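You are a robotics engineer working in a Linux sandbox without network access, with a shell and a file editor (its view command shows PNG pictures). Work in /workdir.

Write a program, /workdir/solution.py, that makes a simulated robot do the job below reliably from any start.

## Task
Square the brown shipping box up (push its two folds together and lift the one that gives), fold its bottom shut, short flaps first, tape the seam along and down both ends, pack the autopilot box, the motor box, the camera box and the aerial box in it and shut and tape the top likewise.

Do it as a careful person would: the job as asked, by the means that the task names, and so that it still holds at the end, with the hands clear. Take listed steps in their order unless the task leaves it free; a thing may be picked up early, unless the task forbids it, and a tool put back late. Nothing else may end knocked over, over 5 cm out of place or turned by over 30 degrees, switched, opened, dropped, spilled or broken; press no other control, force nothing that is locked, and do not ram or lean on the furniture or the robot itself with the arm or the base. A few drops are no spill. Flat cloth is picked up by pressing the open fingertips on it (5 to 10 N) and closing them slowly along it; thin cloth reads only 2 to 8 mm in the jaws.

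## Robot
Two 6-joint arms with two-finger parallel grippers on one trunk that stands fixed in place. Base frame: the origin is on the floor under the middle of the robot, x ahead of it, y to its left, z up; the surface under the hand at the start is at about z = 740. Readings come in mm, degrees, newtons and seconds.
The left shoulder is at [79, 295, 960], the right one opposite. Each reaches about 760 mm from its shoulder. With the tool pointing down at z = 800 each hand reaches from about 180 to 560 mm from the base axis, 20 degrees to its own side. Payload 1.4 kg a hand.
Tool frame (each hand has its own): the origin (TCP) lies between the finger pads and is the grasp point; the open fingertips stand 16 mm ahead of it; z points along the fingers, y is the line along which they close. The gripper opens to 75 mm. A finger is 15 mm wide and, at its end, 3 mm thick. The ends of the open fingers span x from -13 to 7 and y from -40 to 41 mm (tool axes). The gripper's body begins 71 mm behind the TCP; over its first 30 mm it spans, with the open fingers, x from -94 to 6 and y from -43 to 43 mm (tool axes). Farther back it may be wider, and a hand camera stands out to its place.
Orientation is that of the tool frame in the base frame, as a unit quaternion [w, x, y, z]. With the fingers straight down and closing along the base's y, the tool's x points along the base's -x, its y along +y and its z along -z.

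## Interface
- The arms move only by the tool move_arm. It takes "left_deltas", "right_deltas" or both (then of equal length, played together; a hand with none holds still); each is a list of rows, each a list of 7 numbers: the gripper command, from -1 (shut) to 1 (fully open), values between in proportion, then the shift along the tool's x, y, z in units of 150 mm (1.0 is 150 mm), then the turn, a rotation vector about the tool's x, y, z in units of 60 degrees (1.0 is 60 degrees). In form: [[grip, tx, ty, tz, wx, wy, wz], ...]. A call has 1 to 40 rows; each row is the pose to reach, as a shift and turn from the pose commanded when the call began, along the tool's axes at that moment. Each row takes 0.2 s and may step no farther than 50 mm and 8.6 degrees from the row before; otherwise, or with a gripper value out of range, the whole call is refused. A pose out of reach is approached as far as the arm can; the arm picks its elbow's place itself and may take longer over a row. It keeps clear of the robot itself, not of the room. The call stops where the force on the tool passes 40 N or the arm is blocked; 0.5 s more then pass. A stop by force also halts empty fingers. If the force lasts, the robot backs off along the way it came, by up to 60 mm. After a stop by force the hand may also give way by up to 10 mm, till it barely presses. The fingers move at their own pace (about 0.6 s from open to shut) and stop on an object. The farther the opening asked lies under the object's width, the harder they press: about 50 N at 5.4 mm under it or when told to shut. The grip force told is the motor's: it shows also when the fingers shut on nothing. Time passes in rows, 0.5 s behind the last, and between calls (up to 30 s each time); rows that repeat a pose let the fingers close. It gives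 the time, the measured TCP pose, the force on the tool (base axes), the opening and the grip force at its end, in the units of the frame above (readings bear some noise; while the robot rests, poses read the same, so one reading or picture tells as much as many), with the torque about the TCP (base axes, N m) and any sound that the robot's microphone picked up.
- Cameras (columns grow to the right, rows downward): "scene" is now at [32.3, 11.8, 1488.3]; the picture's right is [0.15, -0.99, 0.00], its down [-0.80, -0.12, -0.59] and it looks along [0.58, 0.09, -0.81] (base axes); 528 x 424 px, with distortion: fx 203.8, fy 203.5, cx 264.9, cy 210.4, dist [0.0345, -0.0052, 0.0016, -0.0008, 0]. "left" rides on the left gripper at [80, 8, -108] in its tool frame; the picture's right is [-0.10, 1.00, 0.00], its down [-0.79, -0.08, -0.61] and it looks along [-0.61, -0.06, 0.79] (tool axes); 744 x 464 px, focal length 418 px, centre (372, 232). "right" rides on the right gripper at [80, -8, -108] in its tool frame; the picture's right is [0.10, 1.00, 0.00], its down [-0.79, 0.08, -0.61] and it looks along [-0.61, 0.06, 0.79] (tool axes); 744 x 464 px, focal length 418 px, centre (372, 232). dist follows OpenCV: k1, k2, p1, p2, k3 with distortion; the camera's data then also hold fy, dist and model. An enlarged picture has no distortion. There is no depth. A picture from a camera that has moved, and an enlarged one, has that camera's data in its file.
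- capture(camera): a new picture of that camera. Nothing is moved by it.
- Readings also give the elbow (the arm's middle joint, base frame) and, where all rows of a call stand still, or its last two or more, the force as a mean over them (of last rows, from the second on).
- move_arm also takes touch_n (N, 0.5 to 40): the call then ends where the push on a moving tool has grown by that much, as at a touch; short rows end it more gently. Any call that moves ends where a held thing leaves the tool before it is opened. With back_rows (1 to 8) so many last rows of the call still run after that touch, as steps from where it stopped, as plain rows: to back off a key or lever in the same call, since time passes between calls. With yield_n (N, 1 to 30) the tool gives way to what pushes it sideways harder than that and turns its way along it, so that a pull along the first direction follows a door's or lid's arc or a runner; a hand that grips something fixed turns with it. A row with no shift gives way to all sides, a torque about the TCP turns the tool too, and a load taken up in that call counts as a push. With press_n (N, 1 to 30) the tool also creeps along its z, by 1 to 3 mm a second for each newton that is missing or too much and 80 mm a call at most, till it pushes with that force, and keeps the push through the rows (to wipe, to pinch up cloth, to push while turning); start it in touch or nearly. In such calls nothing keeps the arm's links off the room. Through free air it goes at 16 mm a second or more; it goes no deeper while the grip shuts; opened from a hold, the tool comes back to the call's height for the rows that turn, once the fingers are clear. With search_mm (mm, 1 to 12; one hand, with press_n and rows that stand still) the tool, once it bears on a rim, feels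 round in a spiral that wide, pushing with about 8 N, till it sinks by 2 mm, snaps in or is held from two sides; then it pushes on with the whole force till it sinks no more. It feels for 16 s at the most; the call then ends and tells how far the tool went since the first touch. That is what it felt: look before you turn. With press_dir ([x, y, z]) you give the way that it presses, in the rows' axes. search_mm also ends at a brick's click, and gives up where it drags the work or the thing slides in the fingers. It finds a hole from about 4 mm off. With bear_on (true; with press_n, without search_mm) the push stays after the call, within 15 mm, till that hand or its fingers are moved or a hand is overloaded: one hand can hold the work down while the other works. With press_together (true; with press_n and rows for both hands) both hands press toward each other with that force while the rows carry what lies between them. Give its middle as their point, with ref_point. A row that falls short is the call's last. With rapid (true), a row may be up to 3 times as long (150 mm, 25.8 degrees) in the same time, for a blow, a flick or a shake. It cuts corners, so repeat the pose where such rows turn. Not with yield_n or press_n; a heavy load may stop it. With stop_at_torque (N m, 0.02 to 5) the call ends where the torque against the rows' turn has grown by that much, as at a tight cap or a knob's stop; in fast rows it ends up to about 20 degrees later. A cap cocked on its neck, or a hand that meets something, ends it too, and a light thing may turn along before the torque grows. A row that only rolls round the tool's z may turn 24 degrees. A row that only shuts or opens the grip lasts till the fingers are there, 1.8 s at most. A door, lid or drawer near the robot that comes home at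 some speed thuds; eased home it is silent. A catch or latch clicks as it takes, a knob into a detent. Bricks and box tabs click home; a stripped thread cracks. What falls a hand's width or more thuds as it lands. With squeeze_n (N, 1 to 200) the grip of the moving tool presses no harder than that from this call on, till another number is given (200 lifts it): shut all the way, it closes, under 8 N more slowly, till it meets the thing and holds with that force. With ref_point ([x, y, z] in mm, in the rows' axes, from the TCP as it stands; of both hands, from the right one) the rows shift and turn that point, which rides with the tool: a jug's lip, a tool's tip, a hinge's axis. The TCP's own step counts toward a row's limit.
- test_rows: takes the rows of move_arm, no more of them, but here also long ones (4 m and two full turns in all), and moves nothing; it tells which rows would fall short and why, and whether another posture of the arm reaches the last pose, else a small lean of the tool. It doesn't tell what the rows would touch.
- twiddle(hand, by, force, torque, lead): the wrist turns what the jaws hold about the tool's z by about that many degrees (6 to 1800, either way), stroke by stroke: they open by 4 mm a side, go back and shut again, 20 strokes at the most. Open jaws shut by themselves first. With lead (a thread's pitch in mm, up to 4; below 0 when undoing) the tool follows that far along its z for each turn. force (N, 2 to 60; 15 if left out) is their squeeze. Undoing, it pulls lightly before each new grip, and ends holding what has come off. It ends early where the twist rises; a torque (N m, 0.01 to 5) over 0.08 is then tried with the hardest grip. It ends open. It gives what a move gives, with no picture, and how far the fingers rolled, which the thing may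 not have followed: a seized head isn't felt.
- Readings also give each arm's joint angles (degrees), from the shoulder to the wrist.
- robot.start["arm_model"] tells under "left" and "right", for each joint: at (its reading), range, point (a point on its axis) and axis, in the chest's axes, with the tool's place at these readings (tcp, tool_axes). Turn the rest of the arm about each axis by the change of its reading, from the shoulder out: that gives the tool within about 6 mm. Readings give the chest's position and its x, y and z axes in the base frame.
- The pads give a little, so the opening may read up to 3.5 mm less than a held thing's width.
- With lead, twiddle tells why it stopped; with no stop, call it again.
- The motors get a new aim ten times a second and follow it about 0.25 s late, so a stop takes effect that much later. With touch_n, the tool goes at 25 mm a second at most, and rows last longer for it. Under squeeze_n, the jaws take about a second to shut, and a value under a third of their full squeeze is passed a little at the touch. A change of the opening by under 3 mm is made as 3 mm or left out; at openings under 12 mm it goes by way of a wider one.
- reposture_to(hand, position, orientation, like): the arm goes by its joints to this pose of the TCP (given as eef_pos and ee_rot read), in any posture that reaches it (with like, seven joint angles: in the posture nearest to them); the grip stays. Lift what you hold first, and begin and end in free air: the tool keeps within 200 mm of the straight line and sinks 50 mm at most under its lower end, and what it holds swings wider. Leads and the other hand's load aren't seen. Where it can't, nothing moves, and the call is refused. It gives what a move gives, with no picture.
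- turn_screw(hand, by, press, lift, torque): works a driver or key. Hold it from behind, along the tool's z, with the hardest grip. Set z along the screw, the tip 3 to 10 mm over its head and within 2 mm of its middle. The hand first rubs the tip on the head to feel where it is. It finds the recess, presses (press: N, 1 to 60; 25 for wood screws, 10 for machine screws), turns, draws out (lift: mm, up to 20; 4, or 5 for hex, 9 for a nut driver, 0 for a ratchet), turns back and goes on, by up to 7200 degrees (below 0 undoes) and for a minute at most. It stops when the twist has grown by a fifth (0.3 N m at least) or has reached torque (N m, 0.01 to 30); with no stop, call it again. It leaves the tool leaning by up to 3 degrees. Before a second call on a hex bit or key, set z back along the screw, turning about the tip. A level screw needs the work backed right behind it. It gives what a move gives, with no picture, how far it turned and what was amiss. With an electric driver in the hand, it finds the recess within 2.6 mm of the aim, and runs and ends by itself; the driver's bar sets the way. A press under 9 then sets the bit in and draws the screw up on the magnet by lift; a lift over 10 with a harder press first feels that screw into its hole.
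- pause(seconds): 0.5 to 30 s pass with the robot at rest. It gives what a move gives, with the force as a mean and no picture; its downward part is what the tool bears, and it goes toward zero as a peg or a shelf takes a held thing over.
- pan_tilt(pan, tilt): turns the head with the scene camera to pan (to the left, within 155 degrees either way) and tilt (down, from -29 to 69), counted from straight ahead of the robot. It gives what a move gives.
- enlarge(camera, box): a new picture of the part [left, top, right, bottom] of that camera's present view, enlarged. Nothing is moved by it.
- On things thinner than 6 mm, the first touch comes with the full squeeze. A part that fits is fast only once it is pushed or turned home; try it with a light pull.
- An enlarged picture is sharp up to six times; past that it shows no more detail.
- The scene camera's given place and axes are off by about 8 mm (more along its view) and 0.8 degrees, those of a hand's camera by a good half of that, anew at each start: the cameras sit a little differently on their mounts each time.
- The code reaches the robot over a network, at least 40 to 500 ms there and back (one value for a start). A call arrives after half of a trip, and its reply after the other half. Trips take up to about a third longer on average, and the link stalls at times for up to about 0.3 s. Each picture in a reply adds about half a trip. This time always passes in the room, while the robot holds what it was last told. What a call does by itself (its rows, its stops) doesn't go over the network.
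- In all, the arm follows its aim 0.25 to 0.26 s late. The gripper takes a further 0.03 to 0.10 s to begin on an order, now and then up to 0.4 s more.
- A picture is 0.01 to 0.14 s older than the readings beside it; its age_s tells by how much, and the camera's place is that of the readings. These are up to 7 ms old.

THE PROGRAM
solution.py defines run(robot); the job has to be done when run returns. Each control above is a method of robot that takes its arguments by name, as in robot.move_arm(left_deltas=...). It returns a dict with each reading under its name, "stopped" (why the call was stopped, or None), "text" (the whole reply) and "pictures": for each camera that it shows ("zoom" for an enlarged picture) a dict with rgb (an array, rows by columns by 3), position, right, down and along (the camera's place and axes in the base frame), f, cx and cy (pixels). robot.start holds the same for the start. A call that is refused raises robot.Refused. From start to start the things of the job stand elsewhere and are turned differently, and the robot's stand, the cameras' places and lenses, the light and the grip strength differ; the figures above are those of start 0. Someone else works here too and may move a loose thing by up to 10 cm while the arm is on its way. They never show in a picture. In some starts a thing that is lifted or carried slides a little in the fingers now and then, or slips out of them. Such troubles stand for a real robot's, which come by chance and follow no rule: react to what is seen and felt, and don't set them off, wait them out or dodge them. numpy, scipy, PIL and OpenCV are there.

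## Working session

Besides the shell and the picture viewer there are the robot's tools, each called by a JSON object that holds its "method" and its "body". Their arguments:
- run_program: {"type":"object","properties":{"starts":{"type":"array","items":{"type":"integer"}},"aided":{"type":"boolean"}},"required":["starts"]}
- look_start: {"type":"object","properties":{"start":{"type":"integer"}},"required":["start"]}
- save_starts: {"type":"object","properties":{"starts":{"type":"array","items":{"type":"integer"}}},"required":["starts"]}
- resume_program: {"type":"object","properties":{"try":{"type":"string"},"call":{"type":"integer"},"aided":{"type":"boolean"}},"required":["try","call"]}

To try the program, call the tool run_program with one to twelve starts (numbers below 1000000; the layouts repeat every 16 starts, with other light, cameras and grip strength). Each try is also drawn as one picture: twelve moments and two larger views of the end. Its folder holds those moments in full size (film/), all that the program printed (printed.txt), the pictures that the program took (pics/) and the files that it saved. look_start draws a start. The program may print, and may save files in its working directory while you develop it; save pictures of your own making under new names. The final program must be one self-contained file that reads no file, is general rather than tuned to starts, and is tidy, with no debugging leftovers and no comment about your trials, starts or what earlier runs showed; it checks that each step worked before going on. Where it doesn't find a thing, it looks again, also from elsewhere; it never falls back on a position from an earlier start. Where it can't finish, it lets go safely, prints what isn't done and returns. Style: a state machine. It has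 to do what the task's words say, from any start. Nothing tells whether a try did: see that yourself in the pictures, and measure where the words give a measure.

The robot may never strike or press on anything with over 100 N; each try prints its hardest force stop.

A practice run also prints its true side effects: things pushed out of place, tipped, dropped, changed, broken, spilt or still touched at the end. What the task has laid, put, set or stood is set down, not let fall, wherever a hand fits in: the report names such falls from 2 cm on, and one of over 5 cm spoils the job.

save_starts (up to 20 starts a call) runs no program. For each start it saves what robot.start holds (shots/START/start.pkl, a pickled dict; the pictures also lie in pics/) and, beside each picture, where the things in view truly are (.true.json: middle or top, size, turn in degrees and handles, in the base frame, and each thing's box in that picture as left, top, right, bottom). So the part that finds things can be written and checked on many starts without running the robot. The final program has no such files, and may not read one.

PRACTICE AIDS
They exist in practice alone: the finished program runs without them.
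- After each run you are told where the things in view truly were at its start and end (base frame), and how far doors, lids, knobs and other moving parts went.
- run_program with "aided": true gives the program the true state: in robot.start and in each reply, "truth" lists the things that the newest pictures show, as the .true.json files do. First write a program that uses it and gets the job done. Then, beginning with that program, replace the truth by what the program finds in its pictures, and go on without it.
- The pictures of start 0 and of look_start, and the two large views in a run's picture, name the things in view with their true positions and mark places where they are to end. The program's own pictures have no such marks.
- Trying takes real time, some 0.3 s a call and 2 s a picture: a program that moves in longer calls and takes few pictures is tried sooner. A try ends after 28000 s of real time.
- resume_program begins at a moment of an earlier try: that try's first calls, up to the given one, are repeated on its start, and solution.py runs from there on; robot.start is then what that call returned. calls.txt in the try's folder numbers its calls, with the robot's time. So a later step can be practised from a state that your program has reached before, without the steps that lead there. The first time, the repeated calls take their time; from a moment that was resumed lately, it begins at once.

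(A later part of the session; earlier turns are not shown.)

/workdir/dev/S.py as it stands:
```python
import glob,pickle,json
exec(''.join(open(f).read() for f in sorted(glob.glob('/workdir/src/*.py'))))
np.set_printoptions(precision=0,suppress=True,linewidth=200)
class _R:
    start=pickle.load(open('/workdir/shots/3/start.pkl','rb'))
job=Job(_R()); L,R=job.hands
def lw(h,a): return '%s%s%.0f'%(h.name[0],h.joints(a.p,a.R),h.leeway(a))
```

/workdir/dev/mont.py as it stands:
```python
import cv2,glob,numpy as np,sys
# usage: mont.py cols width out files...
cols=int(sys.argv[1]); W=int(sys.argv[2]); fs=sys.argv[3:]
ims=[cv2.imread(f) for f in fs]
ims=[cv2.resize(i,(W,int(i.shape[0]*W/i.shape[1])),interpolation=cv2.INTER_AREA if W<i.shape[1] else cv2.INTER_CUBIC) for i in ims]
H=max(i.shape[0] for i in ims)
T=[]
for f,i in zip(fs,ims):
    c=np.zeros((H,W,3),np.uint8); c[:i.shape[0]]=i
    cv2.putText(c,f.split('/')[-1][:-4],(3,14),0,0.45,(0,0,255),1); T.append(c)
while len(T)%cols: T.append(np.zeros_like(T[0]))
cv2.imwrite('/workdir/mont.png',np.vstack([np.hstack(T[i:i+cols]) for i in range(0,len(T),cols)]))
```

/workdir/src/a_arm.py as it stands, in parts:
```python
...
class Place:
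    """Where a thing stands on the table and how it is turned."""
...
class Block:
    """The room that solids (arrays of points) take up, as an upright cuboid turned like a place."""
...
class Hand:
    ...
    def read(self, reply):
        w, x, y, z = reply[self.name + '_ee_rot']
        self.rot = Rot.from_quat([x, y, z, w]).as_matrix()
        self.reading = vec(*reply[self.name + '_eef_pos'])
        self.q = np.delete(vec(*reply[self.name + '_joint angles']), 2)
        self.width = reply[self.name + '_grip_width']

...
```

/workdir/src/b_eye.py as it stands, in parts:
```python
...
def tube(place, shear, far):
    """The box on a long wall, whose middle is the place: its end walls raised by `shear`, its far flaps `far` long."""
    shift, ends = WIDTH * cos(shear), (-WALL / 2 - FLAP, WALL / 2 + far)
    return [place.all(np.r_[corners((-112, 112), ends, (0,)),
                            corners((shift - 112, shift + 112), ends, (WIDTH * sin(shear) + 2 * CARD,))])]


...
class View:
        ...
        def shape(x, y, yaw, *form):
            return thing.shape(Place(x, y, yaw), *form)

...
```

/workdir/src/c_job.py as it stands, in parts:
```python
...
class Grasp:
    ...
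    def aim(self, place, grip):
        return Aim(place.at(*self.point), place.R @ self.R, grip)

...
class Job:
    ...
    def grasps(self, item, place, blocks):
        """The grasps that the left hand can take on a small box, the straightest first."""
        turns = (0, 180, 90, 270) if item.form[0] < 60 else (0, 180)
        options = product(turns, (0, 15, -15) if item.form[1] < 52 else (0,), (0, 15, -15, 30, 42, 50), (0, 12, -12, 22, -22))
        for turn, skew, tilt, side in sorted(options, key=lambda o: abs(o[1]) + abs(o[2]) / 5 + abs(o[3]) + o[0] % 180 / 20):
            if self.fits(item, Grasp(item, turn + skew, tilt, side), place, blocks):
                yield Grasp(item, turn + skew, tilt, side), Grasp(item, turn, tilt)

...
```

{"method": "run_program", "body": {"starts": [3,6,9,13], "aided": true}}

```text
start 3: the program ran to its end; ended at 212 s after 115 calls; force stops 0; side effects: none; picture: runs/055_start3/film.png
truly, at the start (base frame, mm): brown shipping box middle [433.0, -64.0, 742.0], turned -90.0 degrees; autopilot box middle [334.0, 151.0, 755.0], turned 113.0 degrees; brown shipping box inside top [389.0, -64.0, 818.0], turned -90.0 degrees; motor box middle [576.0, 230.0, 760.0], turned 79.0 degrees; camera box middle [478.0, 144.0, 757.0], turned 5.0 degrees; aerial box middle [615.0, 132.0, 755.0], turned -86.0 degrees; brown shipping box front bottom flap middle [344.0, -64.0, 742.0], turned to 0.0 degrees (shut 90.0, open 0.0); brown shipping box left bottom flap middle [348.0, -29.0, 748.0], turned to 0.0 degrees (shut 90.0, open 0.0); brown shipping box back bottom flap middle [344.0, -214.0, 751.0], turned to 0.0 degrees (shut 90.0, open 0.0); brown shipping box left wall middle [433.0, -29.0, 748.0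], turned to 2.0 degrees (shut 90.0, open 0.0); brown shipping box back wall middle [433.0, -214.0, 751.0], turned to 178.0 degrees (shut 90.0, open 0.0); brown shipping box left top flap middle [518.0, -29.0, 748.0], turned to 0.0 degrees (shut 90.0, open 0.0); brown shipping box front top flap middle [522.0, -64.0, 742.0], turned to 0.0 degrees (shut 90.0, open 0.0); brown shipping box back top flap middle [522.0, -214.0, 751.0], turned to 0.0 degrees (shut 90.0, open 0.0)
truly, at the end (base frame, mm): brown shipping box middle [483.0, -30.0, 742.0], turned -91.0 degrees; autopilot box middle [309.0, 259.0, 755.0], turned 91.0 degrees; brown shipping box inside top [439.0, -29.0, 819.0], turned -91.0 degrees; motor box middle [576.0, 230.0, 760.0], turned 79.0 degrees; camera box middle [310.0, 353.0, 757.0], turned -89.0 degrees; aerial box middle [394.0, 291.0, 755.0], turned 91.0 degrees; red tape gun middle [525.0, -443.0, 769.0], turned 4.0 degrees; brown shipping box right bottom flap middle [395.0, -137.0, 819.0], turned to -0.0 degrees (shut 90.0, open 0.0); brown shipping box right wall middle [480.0, -139.0, 819.0], turned to 92.0 degrees (shut 90.0, open 0.0); brown shipping box left bottom flap middle [401.0, 87.0, 819.0], turned to -0.6 degrees (shut 90.0, open 0.0); brown shipping box left wall middle [486.0, 84.0, 819.0], turned to 92.0 degrees (shut 90.0, open 0.0); brown shipping box back bottom flap middle [395.0, -23.0, 895.0], turned to 0.0 degrees (shut 90.0, open 0.0); brown shipping box right top flap middle [565.0, -142.0, 819.0], turned to -0.1 degrees (shut 90.0, open 0.0)
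truly, parts that move: brown shipping box front bottom flap turns from 90 (shut) to 0 (open) degrees: 0 at the start, -0.1 to 0.1 on the way, -0 at the end; brown shipping box left bottom flap turns from 90 (shut) to 0 (open) degrees: 0 at the start, -0.6 to 1.1 on the way, -0.6 at the end; brown shipping box back bottom flap turns from 90 (shut) to 0 (open) degrees: 0 at the start, 0 to 0 on the way, 0 at the end; brown shipping box left wall turns from 90 (shut) to 0 (open) degrees: 2 at the start, 2 to 135 on the way, 92 at the end; brown shipping box back wall turns from 90 (shut) to 0 (open) degrees: 178 at the start, 45 to 178 on the way, 88 at the end; brown shipping box left top flap turns from 90 (shut) to 0 (open) degrees: 0 at the start, 0 to 1.3 on the way, 1.3 at the end; brown shipping box front top flap turns from 90 (shut) to 0 (open) degrees: 0 at the start, 0 to 0.1 on the way, 0.1 at the end; brown shipping box back top flap turns from 90 (shut) to 0 (open) degrees: 0 at the start, 0 to 0.5 on the way, 0.5 at the end
clear: the autopilot box was missed

start 6: the program ran to its end; ended at 84 s after 73 calls; force stops 0; side effects: none; picture: runs/055_start6/film.png
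truly, at the start (base frame, mm): brown shipping box middle [279.0, -163.0, 742.0], turned -76.0 degrees; autopilot box middle [461.0, -108.0, 755.0], turned 83.0 degrees; brown shipping box inside top [236.0, -174.0, 818.0], turned -76.0 degrees; motor box middle [404.0, 94.0, 760.0], turned 108.0 degrees; camera box middle [302.0, 110.0, 757.0], turned 57.0 degrees; aerial box middle [573.0, 82.0, 755.0], turned -11.0 degrees; brown shipping box back top flap middle [401.0, -288.0, 751.0], turned to 0.0 degrees (shut 90.0, open 0.0); brown shipping box back wall middle [314.0, -309.0, 751.0], turned to 178.0 degrees (shut 90.0, open 0.0); brown shipping box back bottom flap middle [228.0, -330.0, 751.0], turned to 0.0 degrees (shut 90.0, open 0.0); brown shipping box front top flap middle [365.0, -143.0, 742.0], turned to 0.0 degrees (shut 90.0, open 0.0); brown shipping box left top flap middle [353.0, -109.0, 748.0], turned to 0.0 degrees (shut 90.0, open 0.0); brown shipping box left wall middle [271.0, -129.0, 748.0], turned to 2.0 degrees (shut 90.0, open 0.0); brown shipping box front bottom flap middle [193.0, -184.0, 742.0], turned to 0.0 degrees (shut 90.0, open 0.0); red tape gun middle [417.0, -525.0, 769.0], turned -4.0 degrees; brown shipping box left bottom flap middle [188.0, -149.0, 748.0], turned to 0.0 degrees (shut 90.0, open 0.0); leaflet middle [699.0, -212.0, 873.0], turned -78.0 degrees
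truly, at the end (base frame, mm): brown shipping box middle [279.0, -163.0, 742.0], turned -76.0 degrees; autopilot box middle [461.0, -108.0, 755.0], turned 83.0 degrees; brown shipping box inside top [236.0, -174.0, 818.0], turned -76.0 degrees; motor box middle [286.0, 319.0, 760.0], turned -87.0 degrees; camera box middle [277.0, 254.0, 757.0], turned -85.0 degrees; aerial box middle [573.0, 82.0, 755.0], turned -11.0 degrees; brown shipping box back bottom flap middle [228.0, -330.0, 751.0], turned to 0.0 degrees (shut 90.0, open 0.0); brown shipping box back wall middle [314.0, -309.0, 751.0], turned to 178.0 degrees (shut 90.0, open 0.0); red tape gun middle [417.0, -525.0, 769.0], turned -4.0 degrees; brown shipping box front bottom flap middle [193.0, -184.0, 742.0], turned to 0.0 degrees (shut 90.0, open 0.0); brown shipping box left bottom flap middle [188.0, -149.0, 748.0], turned to 0.0 degrees (shut 90.0, open 0.0)
truly, parts that move: brown shipping box back top flap turns from 90 (shut) to 0 (open) degrees: 0 at the start, 0 to 0 on the way, 0 at the end; brown shipping box back wall turns from 90 (shut) to 0 (open) degrees: 178 at the start, 178 to 178 on the way, 178 at the end; brown shipping box back bottom flap turns from 90 (shut) to 0 (open) degrees: 0 at the start, 0 to 0 on the way, 0 at the end; brown shipping box front top flap turns from 90 (shut) to 0 (open) degrees: 0 at the start, 0 to 0 on the way, 0 at the end; brown shipping box left top flap turns from 90 (shut) to 0 (open) degrees: 0 at the start, 0 to 0 on the way, 0 at the end; brown shipping box left wall turns from 90 (shut) to 0 (open) degrees: 2 at the start, 2 to 2 on the way, 2 at the end; brown shipping box front bottom flap turns from 90 (shut) to 0 (open) degrees: 0 at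 the start, 0 to 0 on the way, 0 at the end; brown shipping box left bottom flap turns from 90 (shut) to 0 (open) degrees: 0 at the start, 0 to 0 on the way, 0 at the end
clear: the motor is not to be seen
clear: the motor is not to be seen
clear: the motor is not to be seen

start 9: the program ran to its end; ended at 220 s after 134 calls; force stops 1, the hardest at 40 N; side effects: spares carton back is still touched; spares carton left is still touched; picture: runs/055_start9/film.png
truly, at the start (base frame, mm): brown shipping box middle [439.0, -217.0, 742.0], turned -60.0 degrees; autopilot box middle [618.0, 56.0, 755.0], turned 27.0 degrees; brown shipping box inside top [400.0, -239.0, 818.0], turned -60.0 degrees; motor box middle [471.0, -26.0, 760.0], turned -90.0 degrees; camera box middle [331.0, 7.0, 757.0], turned -120.0 degrees; aerial box middle [367.0, 169.0, 755.0], turned 8.0 degrees; brown shipping box front bottom flap middle [362.0, -261.0, 742.0], turned to 0.0 degrees (shut 90.0, open 0.0); brown shipping box left bottom flap middle [348.0, -229.0, 748.0], turned to 0.0 degrees (shut 90.0, open 0.0); brown shipping box back bottom flap middle [437.0, -391.0, 751.0], turned to 0.0 degrees (shut 90.0, open 0.0); brown shipping box left wall middle [422.0, -187.0, 748.0], turned to 2.0 degrees (shut 90.0, open 0.0); brown shipping box back wall middle [514.0, -347.0, 751.0], turned to 178.0 degrees (shut 90.0, open 0.0); brown shipping box left top flap middle [495.0, -144.0, 748.0], turned to 0.0 degrees (shut 90.0, open 0.0); brown shipping box front top flap middle [516.0, -173.0, 742.0], turned to 0.0 degrees (shut 90.0, open 0.0); brown shipping box back top flap middle [591.0, -303.0, 751.0], turned to 0.0 degrees (shut 90.0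, open 0.0); leaflet middle [759.0, -245.0, 873.0], turned -84.0 degrees; red tape gun middle [575.0, -629.0, 769.0], turned -2.0 degrees
truly, at the end (base frame, mm): brown shipping box middle [456.0, -28.0, 747.0], turned -86.0 degrees; autopilot box middle [401.0, 262.0, 755.0], turned -89.0 degrees; brown shipping box inside top [412.0, -30.0, 824.0], turned -86.0 degrees; motor box middle [584.0, 261.0, 760.0], turned -93.0 degrees; camera box middle [493.0, 260.0, 757.0], turned 92.0 degrees; aerial box middle [310.0, 261.0, 755.0], turned -88.0 degrees; brown shipping box left wall middle [451.0, 54.0, 816.0], turned to 66.2 degrees (shut 90.0, open 0.0); brown shipping box right wall middle [466.0, -169.0, 819.0], turned to 66.2 degrees (shut 90.0, open 0.0); brown shipping box left bottom flap middle [366.0, 49.0, 817.0], turned to 0.4 degrees (shut 90.0, open 0.0); brown shipping box back wall middle [461.0, -86.0, 889.0], turned to 113.8 degrees (shut 90.0, open 0.0); brown shipping box left top flap middle [536.0, 60.0, 815.0], turned to 0.2 degrees (shut 90.0, open 0.0); brown shipping box right bottom flap middle [381.0, -174.0, 820.0], turned to 0.0 degrees (shut 90.0, open 0.0); brown shipping box back bottom flap middle [373.0, -91.0, 890.0], turned to 0.0 degrees (shut 90.0, open 0.0); brown shipping box front bottom flap middle [367.0, -34.0, 749.0], turned to 1.3 degrees (shut 90.0, open 0.0); brown shipping box back top flap middle [550.0, -80.0, 887.0], turned to 0.5 degrees (shut 90.0, open 0.0); brown shipping box front top flap middle [544.0, -23.0, 746.0], turned to 0.3 degrees (shut 90.0, open 0.0)
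truly, parts that move: brown shipping box front bottom flap turns from 90 (shut) to 0 (open) degrees: 0 at the start, 0 to 1.3 on the way, 1.3 at the end; brown shipping box left bottom flap turns from 90 (shut) to 0 (open) degrees: 0 at the start, 0 to 0.4 on the way, 0.4 at the end; brown shipping box back bottom flap turns from 90 (shut) to 0 (open) degrees: 0 at the start, 0 to 0 on the way, 0 at the end; brown shipping box left wall turns from 90 (shut) to 0 (open) degrees: 2 at the start, 2 to 66.2 on the way, 66.2 at the end; brown shipping box back wall turns from 90 (shut) to 0 (open) degrees: 178 at the start, 113.8 to 178 on the way, 113.8 at the end; brown shipping box left top flap turns from 90 (shut) to 0 (open) degrees: 0 at the start, 0 to 0.4 on the way, 0.2 at the end; brown shipping box front top flap turns from 90 (shut) to 0 (open) degrees: 0 at the start, 0 to 0.3 on the way, 0.3 at the end; brown shipping box back top flap turns from 90 (shut) to 0 (open) degrees: 0 at the start, -0.3 to 0.5 on the way, 0.5 at the end
clear: a move was stopped: stopped in row 3 (left hand): the held thing left the tool; the commanded pose is now the measured one
clear: the motor box was missed
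square: a move was stopped: stopped in row 13 (right hand): the force on the tool passed its limit at 40 N (the readings are from after the stop); the commanded pose is now the measured one

start 13: the program ran to its end; ended at 155 s after 95 calls; force stops 0; side effects: none; picture: runs/055_start13/film.png
truly, at the start (base frame, mm): brown shipping box middle [546.0, -91.0, 742.0], turned -114.0 degrees; autopilot box middle [555.0, 270.0, 755.0], turned -180.0 degrees; brown shipping box inside top [505.0, -73.0, 818.0], turned -114.0 degrees; motor box middle [742.0, 173.0, 760.0], turned -57.0 degrees; camera box middle [522.0, 129.0, 757.0], turned -35.0 degrees; aerial box middle [414.0, 181.0, 755.0], turned -175.0 degrees; brown shipping box back bottom flap middle [403.0, -191.0, 751.0], turned to 0.0 degrees (shut 90.0, open 0.0); brown shipping box front bottom flap middle [465.0, -55.0, 742.0], turned to 0.0 degrees (shut 90.0, open 0.0); brown shipping box left bottom flap middle [483.0, -24.0, 748.0], turned to 0.0 degrees (shut 90.0, open 0.0); brown shipping box back wall middle [484.0, -228.0, 751.0], turned to 178.0 degrees (shut 90.0, open 0.0); brown shipping box left wall middle [560.0, -59.0, 748.0], turned to 2.0 degrees (shut 90.0, open 0.0); brown shipping box back top flap middle [565.0, -264.0, 751.0], turned to 0.0 degrees (shut 90.0, open 0.0)
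truly, at the end (base frame, mm): brown shipping box middle [467.0, -28.0, 742.0], turned -88.0 degrees; autopilot box middle [555.0, 270.0, 755.0], turned -180.0 degrees; motor box middle [742.0, 173.0, 760.0], turned -57.0 degrees; camera box middle [352.0, 351.0, 757.0], turned -91.0 degrees; aerial box middle [342.0, 253.0, 755.0], turned 90.0 degrees; brown shipping box right bottom flap middle [387.0, -141.0, 819.0], turned to -0.0 degrees (shut 90.0, open 0.0); brown shipping box right wall middle [471.0, -138.0, 819.0], turned to 91.4 degrees (shut 90.0, open 0.0); brown shipping box left bottom flap middle [378.0, 80.0, 819.0], turned to 3.8 degrees (shut 90.0, open 0.0); brown shipping box back bottom flap middle [378.0, -28.0, 896.0], turned to -1.2 degrees (shut 90.0, open 0.0); red tape gun middle [611.0, -452.0, 769.0], turned 32.0 degrees; brown shipping box left wall middle [463.0, 86.0, 819.0], turned to 91.4 degrees (shut 90.0, open 0.0); brown shipping box right top flap middle [556.0, -135.0, 819.0], turned to -0.1 degrees (shut 90.0, open 0.0); brown shipping box back wall middle [467.0, -24.0, 895.0], turned to 88.6 degrees (shut 90.0, open 0.0)
truly, parts that move: brown shipping box back bottom flap turns from 90 (shut) to 0 (open) degrees: 0 at the start, -1.3 to 0 on the way, -1.2 at the end; brown shipping box front bottom flap turns from 90 (shut) to 0 (open) degrees: 0 at the start, -0.2 to 0.1 on the way, -0.1 at the end; brown shipping box left bottom flap turns from 90 (shut) to 0 (open) degrees: 0 at the start, 0 to 3.8 on the way, 3.8 at the end; brown shipping box back wall turns from 90 (shut) to 0 (open) degrees: 178 at the start, 45 to 178 on the way, 88.6 at the end; brown shipping box left wall turns from 90 (shut) to 0 (open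) degrees: 2 at the start, 2 to 135 on the way, 91.4 at the end; brown shipping box back top flap turns from 90 (shut) to 0 (open) degrees: 0 at the start, 0 to 0.5 on the way, 0.5 at the end; brown shipping box front top flap turns from 90 (shut) to 0 (open) degrees: 0 at the start, 0 to 0.1 on the way, 0.1 at the end; brown shipping box left top flap turns from 90 (shut) to 0 (open) degrees: 0 at the start, 0 to 0 on the way, -0 at the end
```

```bash
cd /workdir; for s in 3 6 9 13; do echo "--- $s"; grep -h "^== \|see.*shipping\|!!\|STOP\| !" runs/055_start$s/log.txt | cut -c1-170 | tail -n +4; done
```

```text
--- 3
== clear #25 t21
!! Trouble the autopilot box was missed [('clear', 951), ('<genexpr>', 951), ('shift', 910), ('pick', 926)]
== clear #37 t41
== clear #52 t66
== clear #64 t92
== clear #81 t126
== drag #86 t129
 see #88 shipping ok [0.81] (436 -62 269) [2 76] err(3 2 -1) 
== drag #90 t142
 see #92 shipping ok [0.82] (462 -50 271) [2 76] err(2 1 -1) 
== square #92 t145
== check_square #101 t170
 see #103 shipping ok [0.82] (466 -22 272) [42 76] err(3 4 0) 
== overbend #103 t173
== check_square #113 t206
 see #115 shipping ok [0.83, 0.83] (487 -29 268) [92 76] err(4 1 -1) leftW=92
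== stop before stand #115 t211
== end #115 t211
--- 6
== clear #25 t18
== clear #39 t44
== clear #52 t71
!! Trouble the motor is not to be seen [('clear', 945), ('locate', 792)]
== clear #59 t76
!! Trouble the motor is not to be seen [('clear', 945), ('locate', 792)]
== clear #66 t80
!! Trouble the motor is not to be seen [('clear', 945), ('locate', 792)]
== end #73 t84
--- 9
== clear #25 t17
== clear #37 t40
== clear #53 t68
== clear #65 t94
 .pick:929 #79 t117 L[475 -30 810] e[0 0 0] F[-6 4 0] w23 STOP stopped in row 3 (left hand): the held thing left the tool; the commanded pose is now the measured one
!! Trouble a move was stopped: stopped in row 3 (left hand): the held thing left the tool; the commanded pose is now the measured one [('clear', 951), ('<genexpr>', 951),
== clear #80 t118
!! Trouble the motor box was missed [('clear', 951), ('<genexpr>', 951), ('shift', 910), ('pick', 926)]
== clear #92 t140
== clear #109 t168
== drag #114 t172
 see #116 shipping ok [0.85] (439 -217 300) [2 76] err(0 0 0) 
== drag #118 t186
 see #120 shipping ok [0.83] (467 -54 264) [2 76] err(1 1 -1) 
== drag #122 t198
 see #124 shipping ok [0.85] (456 -47 272) [2 76] err(2 1 -1) 
== square #124 t202
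 .square:1041 #133 t219 L[445 84 744] e[0 0 0] F[0 1 1] w0 R[462 -199 890] e[0 0 0] F[0 -2 1] w0 STOP stopped in row 13 (right hand): the force on the tool passed its lim
!! Trouble a move was stopped: stopped in row 13 (right hand): the force on the tool passed its limit at 40 N (the readings are from after the stop); the commanded pose i
== end #134 t220
--- 13
== clear #25 t17
== clear #42 t43
== clear #58 t69
== drag #63 t74
 see #65 shipping ok [0.92] (543 -92 246) [2 76] err(-3 -1 0) 
== drag #67 t87
 see #69 shipping ok [0.91] (460 -44 272) [2 76] err(-3 -2 0) 
== square #69 t90
== check_square #79 t114
 see #81 shipping ok [0.9] (458 -28 273) [44 76] err(-4 -1 0) 
== overbend #81 t117
== check_square #93 t150
 see #95 shipping ok [0.9] (464 -18 273) [87 76] err(-3 10 1) leftW=91 left_b=4
== stop before stand #95 t155
== end #95 t155
```

```bash
cd /workdir; sed -n '/== clear #25/,/== clear #52/p' runs/055_start3/log.txt | cut -c1-150 | grep -v "see.*\(motor\|camera\|aerial\)"; echo; grep "see.*motor" runs/055_start6/log.txt | tail -5; sed -n '/== clear #65/,/== clear #92/p' runs/055_start9/log.txt | cut -c1-150| grep -v "see.*\(auto\|camera\|aerial\)"; sed -n '/== square/,$p' runs/055_start9/log.txt | cut -c1-170;  sed -n '/== square/,/== check/p' runs/055_start3/log.txt | cut -c1-170; ls runs/055_start6/pics | grep png | tail -12 | tr '\n' ' '
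```

```text
== clear #25 t21
 .park:744 #26 t27 L[164 501 976] e[-2 -1 0] F[0 -1 -2] w0 
 see #27 autopilot ok [0.95] (337 152 -65) err(3 1 2) 
 .pick:918 #31 t33 L[339 150 797] e[2 -1 1] F[-2 1 1] w75 
 .settle:423 #32 t34 L[336 152 795] e[-1 0 -1] F[-2 1 0] w75 
 .pick:920 #33 t36 L[335 153 766] e[-2 1 20] F[-3 -1 16] w75 
 .settle:423 #34 t37 L[335 154 766] e[-2 2 20] F[-6 -2 23] w74 
 .settle:423 #35 t38 L[335 154 765] e[-2 2 19] F[-5 -3 22] w75 
 .pick:925 #36 t39 L[336 153 782] e[-1 1 -14] F[0 -1 -3] w75 
!! Trouble the autopilot box was missed [('clear', 951), ('<genexpr>', 951), ('shift', 910), ('pick', 926)]
 .let_go:1410 #37 t41 L[337 152 783] e[0 0 -13] F[0 -1 -2] w75 R[79 -528 980] e[-1 0 2] F[0 0 -1] w0 
== clear #37 t41
 .park:744 #38 t45 L[165 502 977] e[-1 0 1] F[1 1 0] w0 
 see #39 autopilot ok [0.95, 0.96] (398 172 -70) err(3 0 -1) 
 .pick:918 #43 t52 L[400 167 799] e[1 -2 3] F[-1 0 2] w74 
 .settle:423 #44 t52 L[400 167 797] e[1 -1 0] F[0 0 1] w74 
 .pick:920 #45 t54 L[396 169 745] e[-3 0 -2] F[0 0 1] w74 
 .settle:423 #46 t55 L[395 170 744] e[-4 1 -3] F[-2 0 0] w74 
 .settle:423 #47 t56 L[398 169 745] e[-1 0 -2] F[-1 1 0] w74 
 .pick:923 #48 t59 L[398 168 745] e[-1 0 -2] F[-1 0 1] w53 
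 .pick:929 #49 t61 L[402 166 799] e[3 -2 2] F[1 0 -3] w53 
 .put:934 #50 t62 L[311 255 798] e[1 -1 1] F[3 -1 -1] w53 
 .put:935 #51 t64 L[310 256 745] e[0 0 0] F[-1 0 4] w53 
 .put:938 #52 t66 L[309 256 798] e[-1 0 1] F[-1 0 -3] w75 
== clear #52 t66

 see #58 motor NO [0.52, 0.54] (299 434 -170) err(13 115 -83) 
 see #62 motor NO [0.52, 0.55] (299 434 -170) err(13 115 -83) 
 see #65 motor NO [0.53, 0.55] (298 434 -170) err(12 115 -83) 
 see #69 motor NO [0.53, 0.55] (298 434 -170) err(12 115 -83) 
 see #72 motor NO [0.52, 0.55] (298 434 -169) err(12 115 -82) 
== clear #65 t94
 .park:744 #66 t98 L[165 501 978] e[-2 0 1] F[2 2 1] w0 
 see #68 motor ok [0.95] (473 -25 89) err(2 1 -1) 
 .pick:918 #71 t105 L[474 -33 807] e[1 -4 3] F[-6 5 0] w75 
 .settle:423 #72 t106 L[472 -32 803] e[0 -3 -1] F[0 0 1] w75 
 .settle:423 #73 t107 L[470 -28 801] e[-3 1 -3] F[4 -3 0] w75 
 .settle:423 #74 t108 L[472 -27 801] e[-1 2 -4] F[-2 2 -2] w75 
 .pick:920 #75 t109 L[472 -27 759] e[0 2 4] F[0 1 2] w75 
 .settle:423 #76 t110 L[469 -25 751] e[-3 4 -4] F[-3 2 0] w75 
 .settle:423 #77 t111 L[473 -29 754] e[1 0 -1] F[-6 6 1] w75 
 .pick:923 #78 t114 L[474 -28 753] e[1 1 -2] F[-3 0 1] w49 
 .pick:929 #79 t117 L[475 -30 810] e[0 0 0] F[-6 4 0] w23 STOP stopped in row 3 (left hand): the held thing left the tool; the commanded pose is now t
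!! Trouble a move was stopped: stopped in row 3 (left hand): the held thing left the tool; the commanded pose is now the measured one [('clear', 951),
 .let_go:1410 #80 t118 L[478 -30 813] e[3 0 3] F[3 -3 0] w0 R[79 -528 979] e[0 -2 3] F[0 0 1] w0 
== clear #80 t118
 .park:744 #81 t124 L[169 502 976] e[1 1 -1] F[1 1 1] w0 
 see #83 motor ok [0.95] (467 -35 92) err(2 4 1) 
 .pick:918 #86 t131 L[476 -36 812] e[3 -2 7] F[-6 8 0] w75 
 .settle:423 #87 t132 L[475 -35 807] e[2 -1 2] F[-6 6 0] w75 
 .settle:423 #88 t133 L[473 -34 806] e[0 -1 1] F[-6 7 0] w75 
 .pick:920 #89 t134 L[474 -34 756] e[1 0 1] F[3 -3 0] w75 
 .pick:923 #90 t137 L[474 -33 754] e[0 0 -1] F[2 -2 2] w63 
 .pick:925 #91 t139 L[473 -31 802] e[-1 3 -3] F[-3 3 -1] w75 
!! Trouble the motor box was missed [('clear', 951), ('<genexpr>', 951), ('shift', 910), ('pick', 926)]
 .let_go:1410 #92 t140 L[473 -31 803] e[0 3 -3] F[0 1 -1] w75 R[79 -528 979] e[0 -2 3] F[0 0 1] w0 
== clear #92 t140
== square #124 t202
 .square:1032 #125 t205 L[451 79 780] e[3 -1 0] F[-5 1 0] w0 R[462 -333 783] e[0 -1 3] F[-2 0 2] w0 
 .square:1033 #126 t206 L[449 79 754] e[1 0 0] F[1 -1 2] w0 R[463 -332 757] e[1 -1 3] F[0 0 1] w0 
 .settle:423 #127 t207 R[459 -331 751] e[-3 0 -3] F[-6 0 1] w0 
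 .settle:423 #128 t207 R[460 -332 752] e[-2 -1 -2] F[-4 0 1] w0 
 .settle:423 #129 t208 R[463 -331 753] e[1 0 -1] F[1 0 -1] w0 
 .square:1035 #130 t209 L[446 81 741] e[-2 2 4] F[-2 2 10] w0 R[465 -331 739] e[3 0 2] F[0 1 7] w0 
 .square:1038 #131 t212 L[445 80 743] e[-2 -2 1] F[-2 5 8] w0 R[462 -291 745] e[1 3 3] F[-1 -8 1] w0 
 .square:1039 #132 t216 L[445 80 743] e[-2 -2 1] F[1 5 9] w0 R[467 -280 823] e[7 -9 5] F[-2 -11 1] w0 
 .square:1041 #133 t219 L[445 84 744] e[0 0 0] F[0 1 1] w0 R[462 -199 890] e[0 0 0] F[0 -2 1] w0 STOP stopped in row 13 (right hand): the force on the tool passed its lim
!! Trouble a move was stopped: stopped in row 13 (right hand): the force on the tool passed its limit at 40 N (the readings are from after the stop); the commanded pose i
 .let_go:1410 #134 t220 L[445 84 744] e[0 0 0] F[0 2 1] w0 R[462 -199 890] e[0 0 0] F[0 -2 2] w0 
== end #134 t220
== square #92 t145
 .square:1032 #93 t149 L[457 77 781] e[1 1 1] F[-5 1 1] w0 R[463 -334 781] e[-1 0 1] F[-1 0 -1] w0 
 .square:1033 #94 t150 L[455 77 753] e[-1 0 -1] F[0 0 1] w0 R[463 -334 754] e[0 0 0] F[1 0 1] w0 
 .square:1035 #95 t151 L[450 80 739] e[-6 3 2] F[-2 3 11] w0 R[461 -333 740] e[-3 1 3] F[0 0 9] w0 
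 .square:1038 #96 t154 L[450 79 740] e[-6 -1 1] F[-5 5 10] w0 R[460 -292 742] e[-3 3 0] F[-2 -8 0] w0 
 .square:1039 #97 t158 L[452 84 740] e[-4 3 1] F[-2 6 9] w0 R[464 -266 818] e[1 7 0] F[0 -6 0] w0 
 .square:1041 #98 t161 L[453 85 740] e[-3 4 2] F[-1 3 7] w0 R[459 -129 871] e[-1 0 2] F[1 -2 2] w0 
 .square:1043 #100 t168 L[453 85 740] e[-3 4 2] F[-3 2 4] w0 R[463 -272 819] e[0 0 1] F[1 0 1] w0 
 .square:1044 #101 t170 L[454 107 797] e[-1 -1 -2] F[-1 -1 -1] w0 R[461 -303 834] e[-2 0 -4] F[3 0 -2] w0 
== check_square #101 t170
065_zoom.png 066_zoom.png 068_zoom.png 069_zoom.png 072_zoom.png 073_zoom.png 076_zoom.png 077_zoom.png 080_zoom.png 081_zoom.png 083_zoom.png 084_zoom.png 
```

```bash
cd /workdir; ls runs/055_start9/film; python3 dev/mont.py 3 528 runs/055_start6/pics/{080,081,083}_zoom.png; cat > /tmp/t.py <<'E'
exec(open('/workdir/dev/S.py').read())
m=job.loose[1]
for pl in (Place(473,-25,89),Place(467,-35,92)):
    m.place=pl
    for g,_ in islice(job.grasps(m,pl,[Block(Place(439,-217,-60),tube(Place(439,-217,-60),2,76))]),3):
        a=g.aim(pl,1); print(g.width,a.R[:,2]*100,a.R[:,1]*100,lw(L,a))
E
python3 /tmp/t.py
```

```text
00_0s.png
01_16s.png
02_27s.png
03_45s.png
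04_65s.png
05_84s.png
06_99s.png
07_117s.png
08_139s.png
09_162s.png
10_186s.png
11_220s.png
50 [ -0. -26. -97.] [100.  -2.   0.] l[ 38.  68.  46.  57.  78. -52.]22
50 [ -1. -50. -87.] [100.  -2.   0.] l[ 34.  58.  68.  37.  65. -53.]44
55 [ 26.  -0. -97.] [  2. 100.   0.] l[38. 67. 49. 53. 99. 36.]25
50 [  1. -26. -97.] [100.   3.   0.] l[ 39.  68.  45.  56.  79. -48.]21
50 [  2. -50. -87.] [100.   3.   0.] l[ 36.  57.  70.  34.  67. -48.]46
55 [ 26.   1. -97.] [ -3. 100.   0.] l[ 39.  68.  47.  54. 100.  41.]23
```

View /workdir/mont.png

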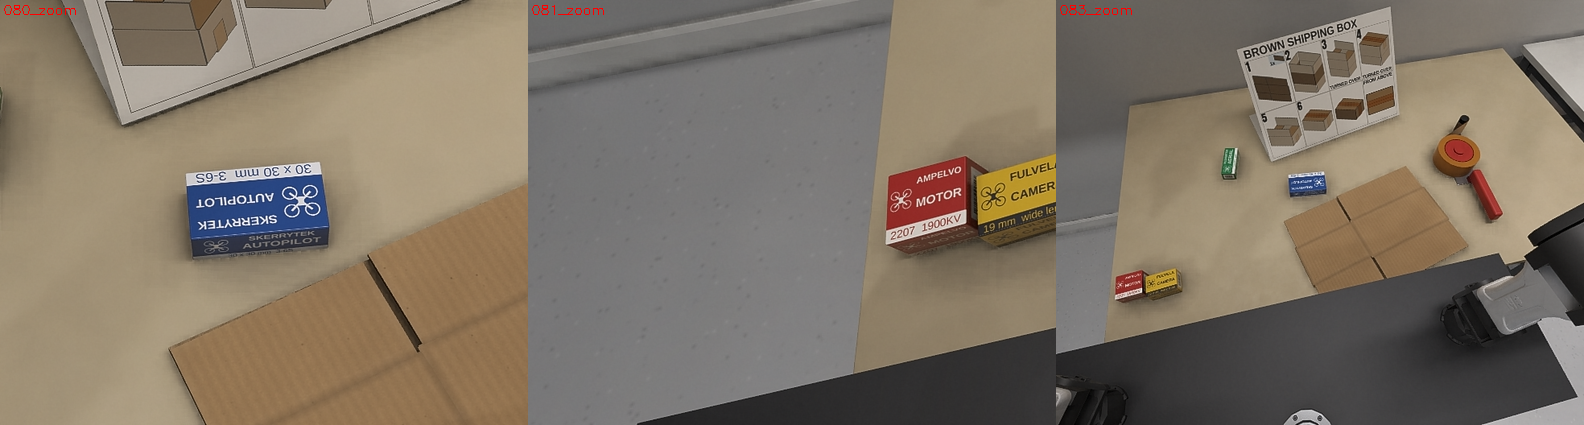

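```bash
cd /workdir; python3 -c "
import cv2; i=cv2.imread('runs/055_start9/film.png'); print(i.shape); cv2.imwrite('mont.png', i[int(i.shape[0]*0.45):])"; tail -12 runs/055_start9/calls.txt
```

```text
(1000, 1280, 3)
123 201.7 s move_arm
124 201.8 s enlarge
125 204.9 s move_arm
126 205.8 s move_arm
127 206.6 s move_arm
128 207.3 s move_arm
129 208.2 s move_arm
130 209.4 s move_arm
131 211.8 s move_arm
132 215.6 s move_arm
133 218.8 s move_arm
134 219.8 s move_arm
```

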